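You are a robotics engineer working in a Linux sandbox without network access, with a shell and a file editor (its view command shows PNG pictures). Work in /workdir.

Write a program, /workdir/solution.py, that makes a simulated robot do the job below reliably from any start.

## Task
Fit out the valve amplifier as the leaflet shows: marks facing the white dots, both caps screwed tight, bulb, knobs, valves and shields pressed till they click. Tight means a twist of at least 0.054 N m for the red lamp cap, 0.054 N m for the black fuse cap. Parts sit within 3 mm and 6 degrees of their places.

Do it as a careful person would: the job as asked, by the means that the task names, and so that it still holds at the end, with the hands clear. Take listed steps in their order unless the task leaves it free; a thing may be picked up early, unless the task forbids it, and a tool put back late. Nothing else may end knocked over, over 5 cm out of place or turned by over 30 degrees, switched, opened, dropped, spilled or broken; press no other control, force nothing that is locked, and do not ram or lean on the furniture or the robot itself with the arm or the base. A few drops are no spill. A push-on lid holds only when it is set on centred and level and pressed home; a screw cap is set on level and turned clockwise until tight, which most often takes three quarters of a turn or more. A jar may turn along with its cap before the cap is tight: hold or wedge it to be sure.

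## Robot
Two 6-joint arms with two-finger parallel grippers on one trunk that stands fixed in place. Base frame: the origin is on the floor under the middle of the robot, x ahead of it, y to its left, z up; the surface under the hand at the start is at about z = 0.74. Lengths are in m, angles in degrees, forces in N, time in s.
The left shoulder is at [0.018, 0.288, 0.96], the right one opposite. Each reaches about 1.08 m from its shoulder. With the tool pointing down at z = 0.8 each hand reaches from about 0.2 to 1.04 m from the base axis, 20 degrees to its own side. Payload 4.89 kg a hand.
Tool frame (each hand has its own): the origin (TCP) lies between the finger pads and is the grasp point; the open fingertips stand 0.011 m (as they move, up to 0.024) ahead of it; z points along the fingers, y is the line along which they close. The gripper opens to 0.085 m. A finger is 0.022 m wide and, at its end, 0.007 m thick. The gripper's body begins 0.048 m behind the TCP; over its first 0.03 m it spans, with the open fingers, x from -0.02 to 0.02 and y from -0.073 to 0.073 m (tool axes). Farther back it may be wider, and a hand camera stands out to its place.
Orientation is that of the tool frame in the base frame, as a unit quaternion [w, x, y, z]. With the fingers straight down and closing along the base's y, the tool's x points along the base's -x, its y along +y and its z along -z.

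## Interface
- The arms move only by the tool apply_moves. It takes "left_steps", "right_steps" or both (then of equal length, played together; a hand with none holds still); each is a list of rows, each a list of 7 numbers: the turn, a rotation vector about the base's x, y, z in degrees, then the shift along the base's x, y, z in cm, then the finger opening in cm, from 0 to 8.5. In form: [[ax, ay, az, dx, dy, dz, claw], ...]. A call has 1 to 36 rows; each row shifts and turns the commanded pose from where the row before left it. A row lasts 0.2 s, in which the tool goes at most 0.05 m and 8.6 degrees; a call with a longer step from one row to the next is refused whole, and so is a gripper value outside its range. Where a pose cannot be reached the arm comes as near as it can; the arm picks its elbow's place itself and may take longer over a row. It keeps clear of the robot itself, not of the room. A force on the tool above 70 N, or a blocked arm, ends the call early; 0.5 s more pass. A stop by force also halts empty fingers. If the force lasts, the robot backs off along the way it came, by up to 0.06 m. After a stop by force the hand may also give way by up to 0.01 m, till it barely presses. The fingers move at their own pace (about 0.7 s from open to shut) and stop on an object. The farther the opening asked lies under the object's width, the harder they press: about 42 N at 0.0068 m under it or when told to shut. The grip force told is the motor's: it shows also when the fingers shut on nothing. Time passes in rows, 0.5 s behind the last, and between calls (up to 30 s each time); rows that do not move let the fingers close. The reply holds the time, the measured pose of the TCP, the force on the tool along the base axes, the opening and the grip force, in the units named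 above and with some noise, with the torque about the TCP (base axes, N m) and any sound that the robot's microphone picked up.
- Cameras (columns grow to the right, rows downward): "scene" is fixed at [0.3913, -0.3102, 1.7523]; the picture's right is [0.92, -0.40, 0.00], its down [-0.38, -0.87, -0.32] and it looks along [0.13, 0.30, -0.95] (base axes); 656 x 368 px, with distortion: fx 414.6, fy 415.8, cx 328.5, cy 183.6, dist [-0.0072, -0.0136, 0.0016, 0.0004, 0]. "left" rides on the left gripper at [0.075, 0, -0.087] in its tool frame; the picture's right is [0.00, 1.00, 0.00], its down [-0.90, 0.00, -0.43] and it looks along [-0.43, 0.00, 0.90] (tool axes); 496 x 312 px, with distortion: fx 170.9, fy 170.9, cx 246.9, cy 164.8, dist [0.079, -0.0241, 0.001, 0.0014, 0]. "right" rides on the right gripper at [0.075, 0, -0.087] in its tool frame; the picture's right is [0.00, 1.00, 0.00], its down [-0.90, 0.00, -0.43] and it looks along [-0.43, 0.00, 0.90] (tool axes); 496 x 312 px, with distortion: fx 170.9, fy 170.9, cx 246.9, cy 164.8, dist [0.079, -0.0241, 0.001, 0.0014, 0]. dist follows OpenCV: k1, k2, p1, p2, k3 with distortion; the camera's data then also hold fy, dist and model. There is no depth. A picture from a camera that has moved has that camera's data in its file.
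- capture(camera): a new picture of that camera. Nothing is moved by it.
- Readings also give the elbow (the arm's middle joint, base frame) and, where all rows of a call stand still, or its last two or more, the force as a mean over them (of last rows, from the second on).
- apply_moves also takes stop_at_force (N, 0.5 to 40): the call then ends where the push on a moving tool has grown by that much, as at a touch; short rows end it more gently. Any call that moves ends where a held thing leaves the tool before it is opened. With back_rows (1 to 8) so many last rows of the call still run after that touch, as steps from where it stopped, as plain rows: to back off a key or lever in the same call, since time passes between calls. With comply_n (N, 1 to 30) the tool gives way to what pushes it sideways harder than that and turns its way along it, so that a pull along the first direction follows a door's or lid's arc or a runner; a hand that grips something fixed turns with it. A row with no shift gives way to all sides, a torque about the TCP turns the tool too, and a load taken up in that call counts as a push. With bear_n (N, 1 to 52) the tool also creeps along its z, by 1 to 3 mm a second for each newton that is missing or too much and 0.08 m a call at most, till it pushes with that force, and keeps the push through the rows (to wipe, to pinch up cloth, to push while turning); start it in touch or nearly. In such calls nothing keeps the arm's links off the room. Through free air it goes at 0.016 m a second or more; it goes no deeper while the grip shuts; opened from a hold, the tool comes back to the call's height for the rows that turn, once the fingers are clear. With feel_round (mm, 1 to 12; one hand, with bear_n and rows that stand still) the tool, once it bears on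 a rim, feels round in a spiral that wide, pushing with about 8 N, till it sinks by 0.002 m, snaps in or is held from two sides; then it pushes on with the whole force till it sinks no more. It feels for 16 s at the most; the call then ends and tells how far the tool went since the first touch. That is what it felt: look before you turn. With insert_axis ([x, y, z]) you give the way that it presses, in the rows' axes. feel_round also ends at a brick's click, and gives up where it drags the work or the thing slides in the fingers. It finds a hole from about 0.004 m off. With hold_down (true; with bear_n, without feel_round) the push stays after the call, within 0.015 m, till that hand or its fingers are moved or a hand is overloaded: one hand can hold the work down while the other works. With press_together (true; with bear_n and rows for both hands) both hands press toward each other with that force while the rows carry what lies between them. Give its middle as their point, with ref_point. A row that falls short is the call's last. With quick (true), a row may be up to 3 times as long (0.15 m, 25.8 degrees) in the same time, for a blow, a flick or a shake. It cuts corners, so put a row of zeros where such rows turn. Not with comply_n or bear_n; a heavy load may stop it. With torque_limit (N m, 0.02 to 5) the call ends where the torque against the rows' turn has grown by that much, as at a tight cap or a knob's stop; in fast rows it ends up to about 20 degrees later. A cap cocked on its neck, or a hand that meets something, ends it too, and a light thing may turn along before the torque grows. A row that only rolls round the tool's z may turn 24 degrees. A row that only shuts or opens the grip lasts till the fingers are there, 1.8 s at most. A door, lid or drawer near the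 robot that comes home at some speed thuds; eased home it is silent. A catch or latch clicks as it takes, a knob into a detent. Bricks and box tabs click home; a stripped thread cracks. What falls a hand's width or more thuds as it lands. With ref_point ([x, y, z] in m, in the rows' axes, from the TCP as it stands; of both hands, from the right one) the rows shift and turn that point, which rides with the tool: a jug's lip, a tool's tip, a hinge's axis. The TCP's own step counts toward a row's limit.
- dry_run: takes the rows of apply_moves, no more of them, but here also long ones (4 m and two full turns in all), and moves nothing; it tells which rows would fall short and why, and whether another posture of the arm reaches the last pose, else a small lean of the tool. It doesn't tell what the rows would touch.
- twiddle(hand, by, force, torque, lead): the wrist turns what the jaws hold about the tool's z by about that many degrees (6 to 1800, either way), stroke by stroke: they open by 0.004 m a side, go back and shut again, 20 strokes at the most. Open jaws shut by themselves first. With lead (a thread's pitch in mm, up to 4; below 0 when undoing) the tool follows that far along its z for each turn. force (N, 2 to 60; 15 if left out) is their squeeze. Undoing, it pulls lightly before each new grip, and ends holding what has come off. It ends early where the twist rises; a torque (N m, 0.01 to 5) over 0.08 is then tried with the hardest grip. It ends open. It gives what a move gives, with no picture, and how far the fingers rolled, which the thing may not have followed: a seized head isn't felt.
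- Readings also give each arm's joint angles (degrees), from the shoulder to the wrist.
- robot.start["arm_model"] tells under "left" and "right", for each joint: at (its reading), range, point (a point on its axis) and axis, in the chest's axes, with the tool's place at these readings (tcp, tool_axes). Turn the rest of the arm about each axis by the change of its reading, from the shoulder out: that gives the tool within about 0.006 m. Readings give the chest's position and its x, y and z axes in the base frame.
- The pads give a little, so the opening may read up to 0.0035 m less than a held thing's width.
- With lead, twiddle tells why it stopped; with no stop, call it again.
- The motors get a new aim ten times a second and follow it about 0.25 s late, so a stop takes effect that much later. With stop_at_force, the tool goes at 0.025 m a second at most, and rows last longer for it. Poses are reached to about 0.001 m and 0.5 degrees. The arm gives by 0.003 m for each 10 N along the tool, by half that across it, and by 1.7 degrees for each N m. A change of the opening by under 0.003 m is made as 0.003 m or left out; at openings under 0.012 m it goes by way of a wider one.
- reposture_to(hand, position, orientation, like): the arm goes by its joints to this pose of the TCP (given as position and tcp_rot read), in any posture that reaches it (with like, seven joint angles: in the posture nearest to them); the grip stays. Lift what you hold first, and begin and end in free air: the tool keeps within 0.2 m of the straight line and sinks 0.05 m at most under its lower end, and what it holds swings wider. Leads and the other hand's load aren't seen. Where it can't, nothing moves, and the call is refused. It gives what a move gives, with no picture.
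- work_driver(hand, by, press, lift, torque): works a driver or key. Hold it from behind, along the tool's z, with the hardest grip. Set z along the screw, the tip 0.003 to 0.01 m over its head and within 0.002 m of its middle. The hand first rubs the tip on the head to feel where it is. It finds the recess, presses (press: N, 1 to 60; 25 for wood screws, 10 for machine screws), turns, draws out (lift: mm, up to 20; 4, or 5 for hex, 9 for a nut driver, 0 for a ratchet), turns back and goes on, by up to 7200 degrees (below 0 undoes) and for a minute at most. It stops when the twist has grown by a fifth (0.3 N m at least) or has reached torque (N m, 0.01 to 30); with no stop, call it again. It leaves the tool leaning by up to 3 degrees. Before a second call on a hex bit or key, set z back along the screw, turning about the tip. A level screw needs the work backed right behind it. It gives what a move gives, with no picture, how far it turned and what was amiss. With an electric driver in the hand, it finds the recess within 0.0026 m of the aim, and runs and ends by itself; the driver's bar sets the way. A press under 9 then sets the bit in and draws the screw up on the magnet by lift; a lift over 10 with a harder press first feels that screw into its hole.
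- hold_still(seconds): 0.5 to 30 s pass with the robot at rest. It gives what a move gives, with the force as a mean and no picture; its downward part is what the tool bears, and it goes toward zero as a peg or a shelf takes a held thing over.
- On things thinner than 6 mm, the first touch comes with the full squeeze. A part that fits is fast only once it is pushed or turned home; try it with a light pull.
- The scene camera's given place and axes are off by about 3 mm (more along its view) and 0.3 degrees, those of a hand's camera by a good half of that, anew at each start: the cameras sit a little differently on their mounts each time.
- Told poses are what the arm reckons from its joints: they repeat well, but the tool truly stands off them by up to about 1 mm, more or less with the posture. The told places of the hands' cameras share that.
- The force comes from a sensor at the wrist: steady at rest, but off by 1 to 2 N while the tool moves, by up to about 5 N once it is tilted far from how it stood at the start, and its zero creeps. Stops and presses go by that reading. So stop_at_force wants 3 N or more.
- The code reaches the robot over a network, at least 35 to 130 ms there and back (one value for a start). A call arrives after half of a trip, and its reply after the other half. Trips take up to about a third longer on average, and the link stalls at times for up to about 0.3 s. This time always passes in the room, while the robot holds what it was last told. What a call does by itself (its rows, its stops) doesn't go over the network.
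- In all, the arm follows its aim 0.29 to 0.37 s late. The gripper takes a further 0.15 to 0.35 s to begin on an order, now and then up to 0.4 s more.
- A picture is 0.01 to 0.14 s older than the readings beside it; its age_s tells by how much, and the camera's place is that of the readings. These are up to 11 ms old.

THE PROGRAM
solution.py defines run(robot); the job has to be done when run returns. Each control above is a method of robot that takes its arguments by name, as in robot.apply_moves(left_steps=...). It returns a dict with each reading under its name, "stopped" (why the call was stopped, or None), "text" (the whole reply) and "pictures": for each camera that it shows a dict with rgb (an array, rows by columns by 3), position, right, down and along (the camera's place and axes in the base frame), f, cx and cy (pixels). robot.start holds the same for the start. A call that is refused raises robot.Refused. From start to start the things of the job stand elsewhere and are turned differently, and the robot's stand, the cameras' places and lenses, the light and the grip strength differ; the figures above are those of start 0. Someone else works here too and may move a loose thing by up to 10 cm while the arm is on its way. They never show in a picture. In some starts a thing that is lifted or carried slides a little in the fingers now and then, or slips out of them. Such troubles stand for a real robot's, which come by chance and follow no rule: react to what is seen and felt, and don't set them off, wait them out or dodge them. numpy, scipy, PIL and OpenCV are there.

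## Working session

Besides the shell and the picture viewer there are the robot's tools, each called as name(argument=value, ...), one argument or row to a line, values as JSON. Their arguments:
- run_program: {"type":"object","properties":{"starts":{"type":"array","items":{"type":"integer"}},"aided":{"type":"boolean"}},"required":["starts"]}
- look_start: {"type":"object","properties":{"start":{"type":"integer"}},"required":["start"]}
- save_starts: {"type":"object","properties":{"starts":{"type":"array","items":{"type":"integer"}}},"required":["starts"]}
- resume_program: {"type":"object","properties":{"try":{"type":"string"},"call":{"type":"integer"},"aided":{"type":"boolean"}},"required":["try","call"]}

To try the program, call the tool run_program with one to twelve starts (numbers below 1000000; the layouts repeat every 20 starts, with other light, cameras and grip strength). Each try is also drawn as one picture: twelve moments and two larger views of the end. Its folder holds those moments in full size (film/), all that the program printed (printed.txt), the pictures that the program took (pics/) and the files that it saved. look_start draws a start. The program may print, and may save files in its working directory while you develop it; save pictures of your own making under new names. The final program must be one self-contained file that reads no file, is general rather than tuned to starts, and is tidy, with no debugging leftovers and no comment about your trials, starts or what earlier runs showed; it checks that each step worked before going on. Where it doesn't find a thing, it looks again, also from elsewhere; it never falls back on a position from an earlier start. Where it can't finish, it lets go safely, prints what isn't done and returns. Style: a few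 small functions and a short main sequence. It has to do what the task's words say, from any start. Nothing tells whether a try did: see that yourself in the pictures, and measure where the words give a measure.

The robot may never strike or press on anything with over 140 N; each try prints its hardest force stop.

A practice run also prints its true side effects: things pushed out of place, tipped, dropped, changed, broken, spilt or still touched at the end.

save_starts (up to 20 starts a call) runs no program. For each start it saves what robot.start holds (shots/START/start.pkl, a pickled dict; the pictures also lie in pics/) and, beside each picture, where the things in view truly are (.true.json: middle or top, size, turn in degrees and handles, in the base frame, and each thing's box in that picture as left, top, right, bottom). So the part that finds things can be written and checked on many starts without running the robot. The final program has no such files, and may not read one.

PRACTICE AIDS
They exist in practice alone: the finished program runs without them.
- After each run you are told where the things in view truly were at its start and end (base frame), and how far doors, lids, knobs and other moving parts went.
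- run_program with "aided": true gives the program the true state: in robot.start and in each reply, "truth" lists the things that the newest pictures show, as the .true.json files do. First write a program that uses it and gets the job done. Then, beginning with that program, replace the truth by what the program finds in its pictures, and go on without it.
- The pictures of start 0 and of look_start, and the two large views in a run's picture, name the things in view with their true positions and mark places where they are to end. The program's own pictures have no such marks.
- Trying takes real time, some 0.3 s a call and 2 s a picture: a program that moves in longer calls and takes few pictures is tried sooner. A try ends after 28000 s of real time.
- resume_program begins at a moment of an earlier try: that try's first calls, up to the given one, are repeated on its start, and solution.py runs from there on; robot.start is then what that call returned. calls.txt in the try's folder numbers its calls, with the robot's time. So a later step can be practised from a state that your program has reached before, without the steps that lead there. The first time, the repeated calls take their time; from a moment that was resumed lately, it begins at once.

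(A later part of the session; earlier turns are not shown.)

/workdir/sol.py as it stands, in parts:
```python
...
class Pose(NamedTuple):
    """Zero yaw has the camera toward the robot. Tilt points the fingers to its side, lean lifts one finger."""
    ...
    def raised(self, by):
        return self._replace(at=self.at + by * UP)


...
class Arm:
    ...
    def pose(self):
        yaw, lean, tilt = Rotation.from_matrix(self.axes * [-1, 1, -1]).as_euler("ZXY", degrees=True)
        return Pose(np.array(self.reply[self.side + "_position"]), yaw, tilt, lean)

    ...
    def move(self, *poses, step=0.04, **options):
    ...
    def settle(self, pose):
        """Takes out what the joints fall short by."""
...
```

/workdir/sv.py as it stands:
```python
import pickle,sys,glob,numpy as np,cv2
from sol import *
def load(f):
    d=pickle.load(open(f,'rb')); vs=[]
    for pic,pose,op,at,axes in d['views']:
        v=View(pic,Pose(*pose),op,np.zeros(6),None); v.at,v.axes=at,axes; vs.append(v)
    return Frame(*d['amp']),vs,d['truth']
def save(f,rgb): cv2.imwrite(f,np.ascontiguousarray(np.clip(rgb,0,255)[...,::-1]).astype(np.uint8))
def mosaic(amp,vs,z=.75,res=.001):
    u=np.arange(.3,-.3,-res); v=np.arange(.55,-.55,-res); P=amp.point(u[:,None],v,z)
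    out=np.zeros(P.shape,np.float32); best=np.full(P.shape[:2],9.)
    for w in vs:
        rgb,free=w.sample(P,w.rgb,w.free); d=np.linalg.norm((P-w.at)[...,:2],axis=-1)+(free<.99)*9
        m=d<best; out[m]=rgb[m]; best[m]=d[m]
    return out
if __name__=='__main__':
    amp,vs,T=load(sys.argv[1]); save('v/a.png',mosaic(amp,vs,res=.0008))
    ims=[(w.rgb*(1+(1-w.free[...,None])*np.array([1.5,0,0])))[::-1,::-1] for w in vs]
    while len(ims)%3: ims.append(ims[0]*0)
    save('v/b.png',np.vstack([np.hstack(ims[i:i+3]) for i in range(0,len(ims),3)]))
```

```bash
cd /workdir && cat runs/018_start4/log.txt | cut -c1-170
```

```text
time: 652.2
left_position: [0.2808, 0.8199, 1.0496]
left_tcp_rot: [0.001, 0.002, 1.0, 0.002]
left_wrist_force: [0.6, -1.2, -0.8]
left_mean force: [0.56, -1.36, -0.55]
left_wrist_torque: [0.17, 0.1, 0.01]
left_gripper_width: 0.0852
left_grip_force: 0.0
left_joint angles: [-78.2, -6.2, 0.0, 109.6, 103.7, 89.9, -78.5]
left_elbow: [0.0581, 0.374, 1.3828]
right_position: [0.6397, -0.1245, 0.8333]
right_tcp_rot: [0.005, 0.004, 1.0, -0.009]
right_wrist_force: [-1.3, 0.4, -0.1]
right_mean force: [-1.3, 0.48, -0.36]
right_wrist_torque: [-0.05, -0.17, 0.01]
right_gripper_width: 0.03
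right_grip_force: 0.0
right_joint angles: [15.5, 32.6, 0.0, 95.8, 128.7, 91.1, 16.0]
right_elbow: [0.279, -0.3522, 1.3181]
chest position: [0.0001, -0.0, 0.9598]
chest axes: [[1.0, 0.0, 0.0], [0.0, 1.0, 0.0], [0.0, 0.0, 1.0]]
fingers rolled: 900.0
strokes: 7
open (np.float64(0.005), [0.01, 0.0, 0.01, 0.0, 0.0, 0.01, 0.01, 0.0]) []
shut (np.float64(0.006), [0.01, 0.0, 0.0, 0.01, 0.01, 0.01, 0.01, 0.0]) [] 0.0188
109.9 (np.float64(0.0), [0.0, 0.0, 0.0, 0.0]) [0.0, 0.6, 0.3] [] 0.0188 []
79.9 (np.float64(0.005), [0.0, 0.0, 0.01, 0.01]) [1.7, 2.3, -0.1] [] 0.0188 []
49.9 (np.float64(0.0), [0.0, 0.0, 0.0, 0.0]) [0.4, 2.7, 0.3] [] 0.0188 []
40.0 (np.float64(0.01), [0.01, 0.01, 0.01, 0.01]) [0.8, 2.9, -0.3] [] 0.0188 []
29.9 (np.float64(0.008), [0.0, 0.0, 0.01, 0.02]) [2.4, 1.4, -0.1] [] 0.0188 []
19.7 (np.float64(0.008), [0.0, 0.01, 0.01, 0.01]) [3.2, 1.7, 0.0] [] 0.0188 []
9.6 (np.float64(0.002), [0.0, 0.0, 0.0, 0.01]) [3.0, 1.3, 0.2] [] 0.0188 []
-0.1 (np.float64(0.008), [0.01, 0.01, 0.01, 0.0]) [2.8, 1.8, -0.4] [] 0.0188 []
-10.2 (np.float64(0.008), [0.01, 0.0, 0.01, 0.01]) [2.1, 1.3, 0.1] [] 0.0188 []
-20.0 (np.float64(0.023), [0.02, 0.03, 0.02, 0.02]) [2.3, 1.5, -0.3] [] 0.0188 []
-29.9 (np.float64(0.025), [0.02, 0.03, 0.03, 0.02]) [1.7, 1.0, 0.2] [] 0.0188 []
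-40.0 (np.float64(0.038), [0.04, 0.03, 0.04, 0.04]) [2.2, 1.2, -0.1] [] 0.0188 []
-50.1 (np.float64(0.045), [0.04, 0.04, 0.05, 0.05]) [2.2, -0.9, 0.2] [] 0.0188 []
-59.6 (np.float64(0.075), [0.06, 0.06, 0.09, 0.09]) [0.8, 1.9, 0.9] [] 0.0196 []
-69.6 (np.float64(0.038), [0.05, 0.04, 0.04, 0.02]) [1.5, 3.1, 0.0] [] 0.0196 []
-80.1 (np.float64(-0.057), [-0.06, -0.06, -0.06, -0.05]) [1.7, 2.8, 0.1] [] 0.0192 []
-89.6 (np.float64(0.132), [0.15, 0.13, 0.13, 0.12]) [2.6, 2.5, -0.4] [] 0.0192 []
-99.7 (np.float64(0.103), [0.11, 0.11, 0.1, 0.09]) [3.9, 1.0, -0.1] [] 0.0196 []
-110.0 (np.float64(0.012), [0.01, 0.02, 0.01, 0.01]) [4.6, 0.7, -0.1] [] 0.0192 []
-120.0 (np.float64(0.035), [0.04, 0.04, 0.03, 0.03]) [3.8, 0.2, 0.1] [] 0.0188 []
-129.7 (np.float64(0.1), [0.12, 0.11, 0.09, 0.08]) [4.3, 0.0, 0.0] [] 0.0192 []
-140.0 (np.float64(0.012), [0.02, 0.01, 0.02, 0.0]) [4.1, -0.2, 1.3] [] 0.0196 []
-150.0 (np.float64(-0.012), [-0.01, -0.01, -0.01, -0.02]) [2.9, -1.3, 2.1] [] 0.0192 []
-159.7 (np.float64(0.088), [0.06, 0.13, 0.08, 0.08]) [2.3, -2.0, 0.3] [] 0.0188 []
open (np.float64(0.019), [0.02, 0.01, 0.02, 0.02, 0.02, 0.02, 0.02, 0.02]) []
```

```bash
cd /workdir && python3 - <<'EOF'
import pickle,glob
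for d in sorted(glob.glob('runs/01[35]_start*')):
    fs=sorted(glob.glob(d+'/*_[0-9]*.pkl'),key=lambda f:f[-7:])
    o=[]
    for f in fs:
        x=pickle.load(open(f,'rb'))
        c=[(t['name'][:5],t['yaw']) for t in x['truth'] if 'cap' in t['name'] and t['centre'][2]>.79]
        if c: o.append((x['call'],len(x['truth']),c))
    print(d,len(fs),o[:2],o[-1:])
EOF
grep -n "twiddle" runs/015_start[238]/calls.txt; grep -h "rolled" runs/01[35]_start*/log.txt | sed 's/.*fingers/fingers/' | cut -c1-60 | grep -v "900.0 | strokes: 7$"
```

```text
runs/013_start0 59 [(373, 16, [('red l', 34.0)]), (495, 16, [('black', 100.0)])] [(791, 16, [('black', 100.0)])]
runs/013_start1 81 [(541, 16, [('red l', 104.0)]), (568, 16, [('red l', 104.0)])] [(1295, 16, [('red l', 104.0)])]
runs/013_start11 265 [(494, 16, [('black', 108.0)]), (502, 16, [('black', 108.0)])] [(2473, 16, [('red l', 105.0)])]
runs/013_start7 85 [(421, 16, [('red l', 96.0)]), (440, 16, [('red l', 96.0)])] [(1336, 16, [('red l', 96.0)])]
runs/015_start2 64 [(321, 16, [('red l', 107.0)]), (334, 16, [('red l', 107.0)])] [(865, 16, [('red l', 107.0), ('black', 99.0)])]
runs/015_start3 52 [(351, 16, [('red l', 106.0)]), (468, 16, [('red l', 107.0)])] [(967, 16, [('red l', 107.0)])]
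runs/015_start4 51 [(282, 16, [('red l', 106.0)]), (297, 16, [('red l', 106.0)])] [(769, 16, [('red l', 106.0)])]
runs/015_start8 69 [(236, 16, [('red l', 100.0)]), (250, 16, [('red l', 100.0)])] [(971, 16, [('red l', 100.0), ('black', 93.0)])]
runs/015_start2/calls.txt:154:154 439.2 s twiddle
runs/015_start2/calls.txt:155:155 465.4 s twiddle
runs/015_start2/calls.txt:186:186 594.4 s twiddle
runs/015_start2/calls.txt:187:187 620.9 s twiddle
runs/015_start3/calls.txt:297:297 782.6 s twiddle
runs/015_start3/calls.txt:312:312 813.5 s twiddle
runs/015_start3/calls.txt:334:334 898.3 s twiddle
runs/015_start3/calls.txt:335:335 932.8 s twiddle
runs/015_start8/calls.txt:195:195 519.4 s twiddle
runs/015_start8/calls.txt:196:196 545.5 s twiddle
runs/015_start8/calls.txt:228:228 670.8 s twiddle
runs/015_start8/calls.txt:229:229 697.0 s twiddle
fingers rolled: 155.0 | strokes: 4 | stopped: the twist at t
fingers rolled: 161.0 | strokes: 4 | stopped: the twist at t
fingers rolled: 177.0 | strokes: 4 | stopped: the twist at t
fingers rolled: 177.0 | strokes: 4 | stopped: the twist at t
fingers rolled: 169.0 | strokes: 4 | stopped: the twist at t
fingers rolled: 900.0 | strokes: 6
fingers rolled: 129.0 | strokes: 3 | stopped: the twist at t
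fingers rolled: 160.0 | strokes: 4 | stopped: the twist at t
fingers rolled: 176.0 | strokes: 4 | stopped: the twist at t
fingers rolled: 1.0 | strokes: 2 | stopped: the twist at the
fingers rolled: 1.0 | strokes: 2 | stopped: the twist at the
fingers rolled: 851.0 | strokes: 7
fingers rolled: 228.0 | strokes: 4 | stopped: the twist at t
fingers rolled: 161.0 | strokes: 4 | stopped: the twist at t
fingers rolled: 162.0 | strokes: 4 | stopped: the twist at t
fingers rolled: 150.0 | strokes: 4 | stopped: the twist at t
fingers rolled: 166.0 | strokes: 4 | stopped: the twist at t
```

```bash
cd /workdir && python3 - <<'EOF'
import pickle,glob
for f in sorted(glob.glob('runs/015_start4/*_[0-9]*.pkl'),key=lambda f:f[-7:]):
    x=pickle.load(open(f,'rb'))
    if 230<x['call']<330: print(f,x['call'],x['view'][1],[t['name'][:7] for t in x['truth']])
EOF
```

```text
runs/015_start4/insp_009.pkl 236 (array([ 0.5821, -0.2779,  0.8227]), np.float64(-0.34480494183444677), np.float64(-0.34480494183444677), np.float64(-0.3427361432337824)) ['mains f', 'small v', 'valve s', 'small v', 'valve s', 'small v', 'valve s', 'power v', 'power v', 'rectifi', 'cream a', 'black a', 'black a', 'black a', 'cream a', 'pilot b']
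runs/015_start4/mark_010.pkl 250 (array([0.6399, 0.0852, 0.8245]), np.float64(112.42910034826548), np.float64(-0.1589865753466054), np.float64(-0.031522168494628154)) ['mains f', 'small v', 'valve s', 'small v', 'valve s', 'small v', 'valve s', 'power v', 'power v', 'rectifi', 'cream a', 'black a', 'black a', 'black a', 'cream a', 'pilot b']
runs/015_start4/insp_011.pkl 256 (array([ 0.8381, -0.2616,  0.8228]), np.float64(0.11504988568266589), np.float64(-0.22941268107321747), np.float64(0.22895248367868237)) ['mains f', 'small v', 'valve s', 'small v', 'valve s', 'small v', 'valve s', 'power v', 'power v', 'rectifi', 'cream a', 'black a', 'black a', 'black a', 'cream a', 'pilot b']
runs/015_start4/mark_012.pkl 275 (array([ 0.6379, -0.083 ,  0.8242]), np.float64(22.597422419022465), np.float64(0.022442529017965812), np.float64(-0.11232700100801551)) ['mains f', 'small v', 'valve s', 'small v', 'valve s', 'small v', 'valve s', 'power v', 'power v', 'rectifi', 'cream a', 'black a', 'black a', 'black a', 'cream a', 'pilot b']
runs/015_start4/insp_013.pkl 282 (array([0.8489, 0.1371, 0.8225]), np.float64(90.16213861770687), np.float64(0.08115519724835889), np.float64(-0.0809258644048932)) ['small v', 'valve s', 'small v', 'valve s', 'small v', 'valve s', 'power v', 'power v', 'rectifi', 'cream a', 'black a', 'black a', 'black a', 'cream a', 'pilot b', 'red lam']
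runs/015_start4/mark_014.pkl 297 (array([0.6395, 0.0435, 0.8241]), np.float64(67.57057006914425), np.float64(-0.5084790493433071), np.float64(-0.06441870023288807)) ['small v', 'valve s', 'small v', 'valve s', 'small v', 'valve s', 'power v', 'power v', 'rectifi', 'cream a', 'black a', 'black a', 'black a', 'cream a', 'pilot b', 'red lam']
runs/015_start4/mark_015.pkl 299 (array([0.6397, 0.0435, 0.8241]), np.float64(62.41852446907319), np.float64(-0.294118885581654), np.float64(-0.1781899677468929)) ['small v', 'valve s', 'small v', 'valve s', 'small v', 'valve s', 'power v', 'power v', 'rectifi', 'cream a', 'black a', 'black a', 'black a', 'cream a', 'pilot b', 'red lam']
runs/015_start4/insp_016.pkl 305 (array([0.5532, 0.1046, 0.822 ]), np.float64(90.00085970320062), np.float64(-0.24312479473744658), np.float64(0.40520001982041753)) ['small v', 'valve s', 'small v', 'valve s', 'small v', 'valve s', 'power v', 'power v', 'rectifi', 'cream a', 'black a', 'black a', 'black a', 'cream a', 'pilot b', 'red lam']
runs/015_start4/mark_017.pkl 323 (array([0.6399, 0.0027, 0.8246]), np.float64(-112.428897681654), np.float64(-0.22271887516821556), np.float64(0.12677614699045875)) ['small v', 'valve s', 'small v', 'valve s', 'small v', 'valve s', 'power v', 'power v', 'rectifi', 'cream a', 'black a', 'black a', 'black a', 'cream a', 'pilot b', 'red lam']
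runs/015_start4/insp_018.pkl 329 (array([ 0.5638, -0.1796,  0.8235]), np.float64(0.22918304165708572), np.float64(0.00022918243050380345), np.float64(-0.11459106246459683)) ['small v', 'valve s', 'small v', 'valve s', 'small v', 'valve s', 'power v', 'power v', 'rectifi', 'cream a', 'black a', 'black a', 'black a', 'cream a', 'pilot b', 'red lam']
```

```bash
cd /workdir && cat > solution.py <<'EOF'
import sys; sys.path.insert(0,'/workdir')
import numpy as np, sol as S
def run(robot):
    f=open('log.txt','w',buffering=1)
    a=S.Arm(robot,'right')
    name='red lamp cap'
    def tr(r):
        return [t['yaw'] for t in r.get('truth',[]) if t['name']==name],len(r.get('truth',[]))
    def peek():
        a.opening=0.0316
        a.move(a.pose.raised(.06),S.Pose(np.array([0.64,-0.3,0.95])),a.home)
        o=[tr(a.reply),tr(robot.capture(camera='right')),tr(robot.capture(camera='scene'))]
        p=S.Pose(np.array([0.6395,-0.1250,0.8335]))
        a.move(S.Pose(np.array([0.64,-0.3,0.95])),p.raised(.06)); a.move(p,step=.008); a.settle(p)
        return o
    print(peek(),file=f)
    for t,F in ((.02,15),(.035,15),(.054,15),(.07,15),(.08,15),(.08,25),(.11,15),(.16,15)):
        a.reply=robot.twiddle(hand='right',by=400,force=F,torque=t,lead=1)
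        print(t,F,a.reply['text'].split('chest axes')[1].split('\n')[1:],file=f)
        print(peek(),file=f)
    a.move(a.pose.raised(.06),S.Pose(np.array([0.64,-0.3,0.95])),a.home)
EOF
```

```text
(no output)
```

resume_program(
  try="015_start4",
  call=220,
  aided=true,
)

```text
start 4: the program ran to its end; ended at 921 s after 78 calls; force stops 0; side effects: none; picture: runs/019_start4/film.png
truly, at the start (base frame, m): mains fuse middle [0.841, -0.315, 0.761], turned -65.0 degrees; small valve middle [0.756, 0.329, 0.75], turned 173.0 degrees; valve shield middle [0.555, -0.06, 0.755], turned -101.0 degrees; small valve middle [0.721, 0.349, 0.75], turned -116.0 degrees; valve shield middle [0.61, -0.239, 0.755], turned 155.0 degrees; small valve middle [0.79, 0.266, 0.75], turned 108.0 degrees; valve shield middle [0.83, -0.054, 0.755], turned -86.0 degrees; power valve middle [0.472, 0.015, 0.755], turned -59.0 degrees; power valve middle [0.525, 0.267, 0.756], turned -107.0 degrees; rectifier valve middle [0.504, 0.17, 0.756], turned -84.0 degrees; cream amplifier knob middle [0.508, -0.275, 0.749], turned 157.0 degrees; black amplifier knob middle [0.556, 0.028, 0.749], turned -29.0 degrees; black amplifier knob middle [0.849, 0.061, 0.749], turned -177.0 degrees; black amplifier knob middle [0.491, -0.18, 0.749], turned 137.0 degrees; cream amplifier knob middle [0.768, -0.261, 0.749], turned -123.0 degrees; pilot bulb middle [0.605, -0.335, 0.745], turned -38.0 degrees
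truly, at the end (base frame, m): small valve middle [0.756, 0.329, 0.75], turned 173.0 degrees; valve shield middle [0.557, -0.012, 0.755], turned -57.0 degrees; small valve middle [0.721, 0.349, 0.75], turned -116.0 degrees; valve shield middle [0.61, -0.239, 0.755], turned 155.0 degrees; small valve middle [0.79, 0.266, 0.75], turned 108.0 degrees; valve shield middle [0.83, -0.054, 0.755], turned -86.0 degrees; power valve middle [0.472, 0.015, 0.755], turned -59.0 degrees; power valve middle [0.525, 0.267, 0.756], turned -107.0 degrees; rectifier valve middle [0.504, 0.17, 0.756], turned -84.0 degrees; cream amplifier knob middle [0.508, -0.275, 0.749], turned 157.0 degrees; black amplifier knob middle [0.556, 0.028, 0.749], turned -29.0 degrees; black amplifier knob middle [0.849, 0.061, 0.749], turned -177.0 degrees; black amplifier knob middle [0.491, -0.18, 0.749], turned 137.0 degrees; cream amplifier knob middle [0.768, -0.261, 0.749], turned -123.0 degrees; red lamp cap middle [0.64, -0.125, 0.81], turned 100.0 degrees; black fuse cap middle [0.64, -0.168, 0.815], turned 65.0 degrees
```

```bash
cd /workdir && cat runs/019_start4/log.txt | cut -c1-250
```

```text
[([-77.0], 16), ([-77.0], 16), ([-77.0], 16)]
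0.02 15 ['fingers rolled: 14.0', 'strokes: 2', 'stopped: the twist at the wrist rose to the torque asked for']
[([-89.0], 16), ([-89.0], 16), ([-89.0], 16)]
0.035 15 ['fingers rolled: 141.0', 'strokes: 4', 'stopped: the twist at the wrist rose to the torque asked for']
[([111.0], 16), ([111.0], 16), ([111.0], 16)]
0.054 15 ['fingers rolled: 9.0', 'strokes: 2', 'stopped: the twist at the wrist rose to the torque asked for']
[([99.0], 16), ([99.0], 16), ([99.0], 16)]
0.07 15 ['fingers rolled: 0.0', 'strokes: 2', 'stopped: the twist at the wrist rose to the torque asked for']
[([100.0], 16), ([100.0], 16), ([100.0], 16)]
0.08 15 ['fingers rolled: 1.0', 'strokes: 2', 'stopped: the twist at the wrist rose to the torque asked for']
[([101.0], 16), ([101.0], 16), ([101.0], 16)]
0.08 25 ['fingers rolled: 1.0', 'strokes: 2', 'stopped: the twist at the wrist rose to the torque asked for']
[([99.0], 16), ([99.0], 16), ([99.0], 16)]
0.11 15 ['fingers rolled: 1.0', 'strokes: 2', 'stopped: the twist at the wrist rose to the torque asked for']
[([97.0], 16), ([97.0], 16), ([97.0], 16)]
0.16 15 ['fingers rolled: 14.0', 'strokes: 2', 'stopped: the twist at the wrist rose to the torque asked for']
[([100.0], 16), ([100.0], 16), ([100.0], 16)]
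```

```bash
cd /workdir; grep -h "TIPS \(fuse\|lamp\|bulb\|shield\)" runs/015_start*/log.txt | sort | awk '{k=$2" "$3" "$4; a[k]=a[k]" "$NF} END{for(k in a) print k, a[k]}' | sort | cut -c1-150 | head -40; grep -h "TIPS \(fuse\|lamp\)" runs/015_start*/log.txt; sed -n '/FIT 3 /,/DONE lamp/p' runs/015_start3/log.txt | tail -62 | grep -v "R 1  t" | cut -c1-200
```

```text
bulb bear15 -1.0  *
bulb bear15 -1.1  * *
bulb bear15 -1.5  *
bulb touch 0.2  0.2
bulb touch 0.4  0.4
bulb touch 0.5  0.5 0.5
fuse cap touch  -0.6 -0.7 -0.9
fuse touch -0.8  -0.8
fuse touch -1.0  -1.0
fuse touch -1.1  -1.1
fuse touch -1.5  -1.5
lamp cap touch  -0.0 -0.1 -0.2 -0.5 3.1 3.1
shield bear15 -0.1  -0.1
shield bear15 -0.3  -0.3
shield bear15 -0.5  -0.5
shield bear15 0.1  0.1
shield bear15 0.2  0.2 0.2
shield bear15 0.3  0.3 0.3 0.3
shield bear15 0.6  0.6
shield bear22 -0.5  *
shield bear22 -0.6  * * *
shield bear22 -0.8  * * *
shield bear22 -1.3  * *
shield bear22 -1.5  *
shield touch -0.1  -0.1
shield touch -0.2  -0.2
shield touch 0.2  0.2
shield touch 0.5  0.5
shield touch 0.7  0.7 0.7
shield touch 0.8  0.8 0.8
shield touch 1.0  1.0
shield touch 1.1  1.1
TIPS fuse touch -1.1 
TIPS fuse cap touch -0.7 
TIPS lamp cap touch -0.1 
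TIPS fuse touch -0.8 
TIPS lamp cap touch 3.1 
TIPS lamp cap touch 3.1 
TIPS lamp cap touch -0.2 
TIPS fuse touch -1.5 
TIPS fuse cap touch -0.9 
TIPS lamp cap touch -0.5 
TIPS fuse touch -1.0 
TIPS fuse cap touch -0.6 
TIPS lamp cap touch -0.0 
  #297 R 0 {'by': 900, 'force': 15, 'torque': 0.07, 'lead': 1} t 782.6 [0.5893, -0.1246, 0.8355] F [-0.5, -0.6, 0.0] w 0.0293 0.0 fingers rolled: 1.0 | strokes: 2 | stopped: the twist at the wrist ros
  #298 R 4  t 784.0 [0.5891, -0.1245, 0.8656] F [-0.3, -0.7, -0.5] w 0.0293 0.0 
  #299 R 5  t 786.4 [0.5884, -0.1239, 0.8877] F [-0.2, -0.9, -0.2] w 0.0 27.8 
  #303 R 6 {'stop_at_force': 6} t 790.8 [0.5894, -0.1237, 0.8579] F [0.2, -0.7, 0.0] w 0.0 27.7 
  #308 R 17 {'stop_at_force': 4} t 796.8 [0.5886, -0.1237, 0.8511] F [0.0, -0.7, 0.3] w 0.0 28.2 row10 FSTOP
TIPS lamp cap touch 3.1 
SAYS lamp cap: the lamp cap stands 3 mm too high call 309
  #310 R 5  t 800.0 [0.5889, -0.1234, 0.865] F [0.2, -0.5, 0.3] w 0.0319 0.2 
  #311 R 6 {'stop_at_force': 6} t 801.8 [0.589, -0.1234, 0.8358] F [-0.5, -0.6, 0.4] w 0.0319 0.0 
  #312 R 0 {'by': 900, 'force': 15, 'torque': 0.07, 'lead': 1} t 813.5 [0.5889, -0.1245, 0.8358] F [-0.1, -0.2, -0.1] w 0.0289 0.1 fingers rolled: 1.0 | strokes: 2 | stopped: the twist at the wrist ro
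  #313 R 4  t 814.9 [0.5888, -0.1245, 0.8659] F [0.0, -0.4, -0.2] w 0.0293 0.1 
  #314 R 5  t 817.2 [0.5885, -0.1236, 0.8885] F [0.0, -0.6, -0.4] w 0.0 28.3 
  #319 R 7 {'stop_at_force': 6} t 822.8 [0.5884, -0.1238, 0.8579] F [-0.1, -0.8, 0.2] w 0.0 28.4 
  #322 R 16 {'stop_at_force': 4} t 826.9 [0.5887, -0.1234, 0.8512] F [-0.1, -0.9, 0.5] w 0.0 28.5 row9 FSTOP
TIPS lamp cap touch 3.1 
SAYS lamp cap: the lamp cap stands 3 mm too high call 323
  #324 R 5  t 830.1 [0.5895, -0.1237, 0.8647] F [0.0, -0.6, 0.0] w 0.0319 0.1 
  #329 R 6 {'stop_at_force': 6} t 835.4 [0.5884, -0.1235, 0.8359] F [-0.1, -0.5, 0.1] w 0.0319 0.1 
  #334 R 0 {'by': 900, 'force': 15, 'torque': 0.07, 'lead': 1} t 898.3 [0.5903, -0.1244, 0.8335] F [-0.2, -0.3, -0.6] w 0.0289 0.2 fingers rolled: 851.0 | strokes: 7
  #335 R 0 {'by': 900, 'force': 15, 'torque': 0.07, 'lead': 1} t 932.8 [0.5899, -0.1249, 0.8343] F [0.2, -0.4, 0.0] w 0.0293 0.1 fingers rolled: 228.0 | strokes: 4 | stopped: the twist at the wrist ro
  #336 R 4  t 934.3 [0.5896, -0.1248, 0.8641] F [0.4, -0.6, -0.4] w 0.0296 0.0 
  #337 R 12  t 938.1 [0.5892, -0.1241, 0.8881] F [0.1, -0.6, -0.4] w 0.0 24.5 
  #342 R 6 {'stop_at_force': 6} t 943.4 [0.5894, -0.1239, 0.8584] F [0.0, -0.7, 0.1] w 0.0 25.2 
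  #347 R 16 {'stop_at_force': 4} t 950.0 [0.589, -0.1232, 0.8479] F [0.0, -0.9, 0.7] w 0.0 25.6 row13 FSTOP
TIPS lamp cap touch -0.2 
DONE lamp cap
```

```bash
cd /workdir && grep -l "cannot be looked" runs/015*/log.txt; for f in $(grep -l "cannot be looked" runs/015*/log.txt); do grep -B14 -m1 "cannot be looked" $f | cut -c1-220; grep -A8 -m1 "cannot be looked" $f | cut -c1-200; done; cat c2.py | head -50
```

```text
runs/015_start3/log.txt
  #264 L 11  t 686.8 [0.755, 0.2205, 0.8227] F [-0.6, 0.3, 0.7] w 0.0329 0.1 
  #265 pic left
INSPECT 24 small valve [0.68 0.22] h0 fit0.65 wood -> small valve [0.683 0.222] h0 fit0.95 wood err[1.1 1.1] yaw-90.0
  #266 L 11  t 692.3 [0.9185, 0.3275, 0.8323] F [-26.5, -18.7, 17.5] w 0.0312 0.1 
  #267 pic left
INSPECT 25 shield [0.869 0.388] h91 fit0.66 -> 
  #268 L 5  t 696.1 [0.9469, 0.3381, 0.8136] F [0.2, -0.2, 0.6] w 0.0329 0.1 
  #269 pic left
INSPECT 26 shield [0.89  0.383] h359 fit0.67 -> shield [0.888 0.39 ] h165 fit0.64
SURVEY 16 weak: ['shield [0.888 0.39 ] h165 fit0.64']
  #270 L 27  t 705.2 [0.2787, 0.8185, 1.05] F [0.0, -0.5, 0.8] w 0.0329 0.0 
  #271 R 24  t 710.7 [0.9027, -0.4067, 0.823] F [-0.5, -0.7, -0.2] w 0.0 26.0 
  #272 pic right
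INSPECT 27 fuse cap [ 0.849 -0.354] h7 fit0.91 -> 
SAYS fuse cap: a place cannot be looked at call 272
SAYS fuse cap: a place cannot be looked at call 272
SAYS fuse cap: a place cannot be looked at call 272
SAYS fuse cap: a place cannot be looked at call 272
FAILED fuse cap
FIT 3 lamp cap call 272 t 710.7
  #273 R 13  t 718.9 [0.8066, -0.2706, 0.8224] F [0.2, -0.8, 0.0] w 0.0 26.7 
  #274 pic right
INSPECT 28 lamp cap [ 0.732 -0.27 ] h227 fit0.95 -> lamp cap [ 0.732 -0.269] h-137 fit0.96 err[-1.1  1.7] yaw-50.0
PICK right lamp cap [ 0.732 -0.269] h-137 fit0.96 yaw-137 tilt45 open36.0
from sv import *
np.set_printoptions(precision=1,suppress=True,linewidth=170,legacy='1.25')
for f in sorted(glob.glob('runs/016_*/cal.pkl')):
    O=pickle.load(open(f,'rb'))
    for side,D in O.items():
        a0=Frame(*D['amp']); T=np.array([round((a0.x+.004)/.05)*.05-.004,round((a0.y-.01)/.05)*.05+.01])
        s=f'{f[14:-8]:>2} {side[0]}'
        for tags in ('A','B','C','BC'):
            V=[View(p,Pose(*q),o,np.zeros(6),None) for t in tags for p,q,o in D[t]]; amp,m=a0,np.zeros(6)
            try:
                for _ in range(3): amp,m=fit_dots(V,amp,.006,m)
                s+=f' {tags}{(np.array(amp[:2])-T)*1e3}'
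            except Trouble: s+=f' {tags} none{[len(find_dots(v,amp,.006)) for v in V]}'
        t=[(b[:2]-T-[-.056,v])[int(yaw==0)]*1e3 for v,yaw,a,b,f0,f1,w in D['T']]
        F=[f1[int(yaw==0)]-f0[int(yaw==0)] for v,yaw,a,b,f0,f1,w in D['T']]
        print(s,'touch',np.array(t)[[1,0,3,2]],'F',np.array(F)[[1,0,3,2]])
```

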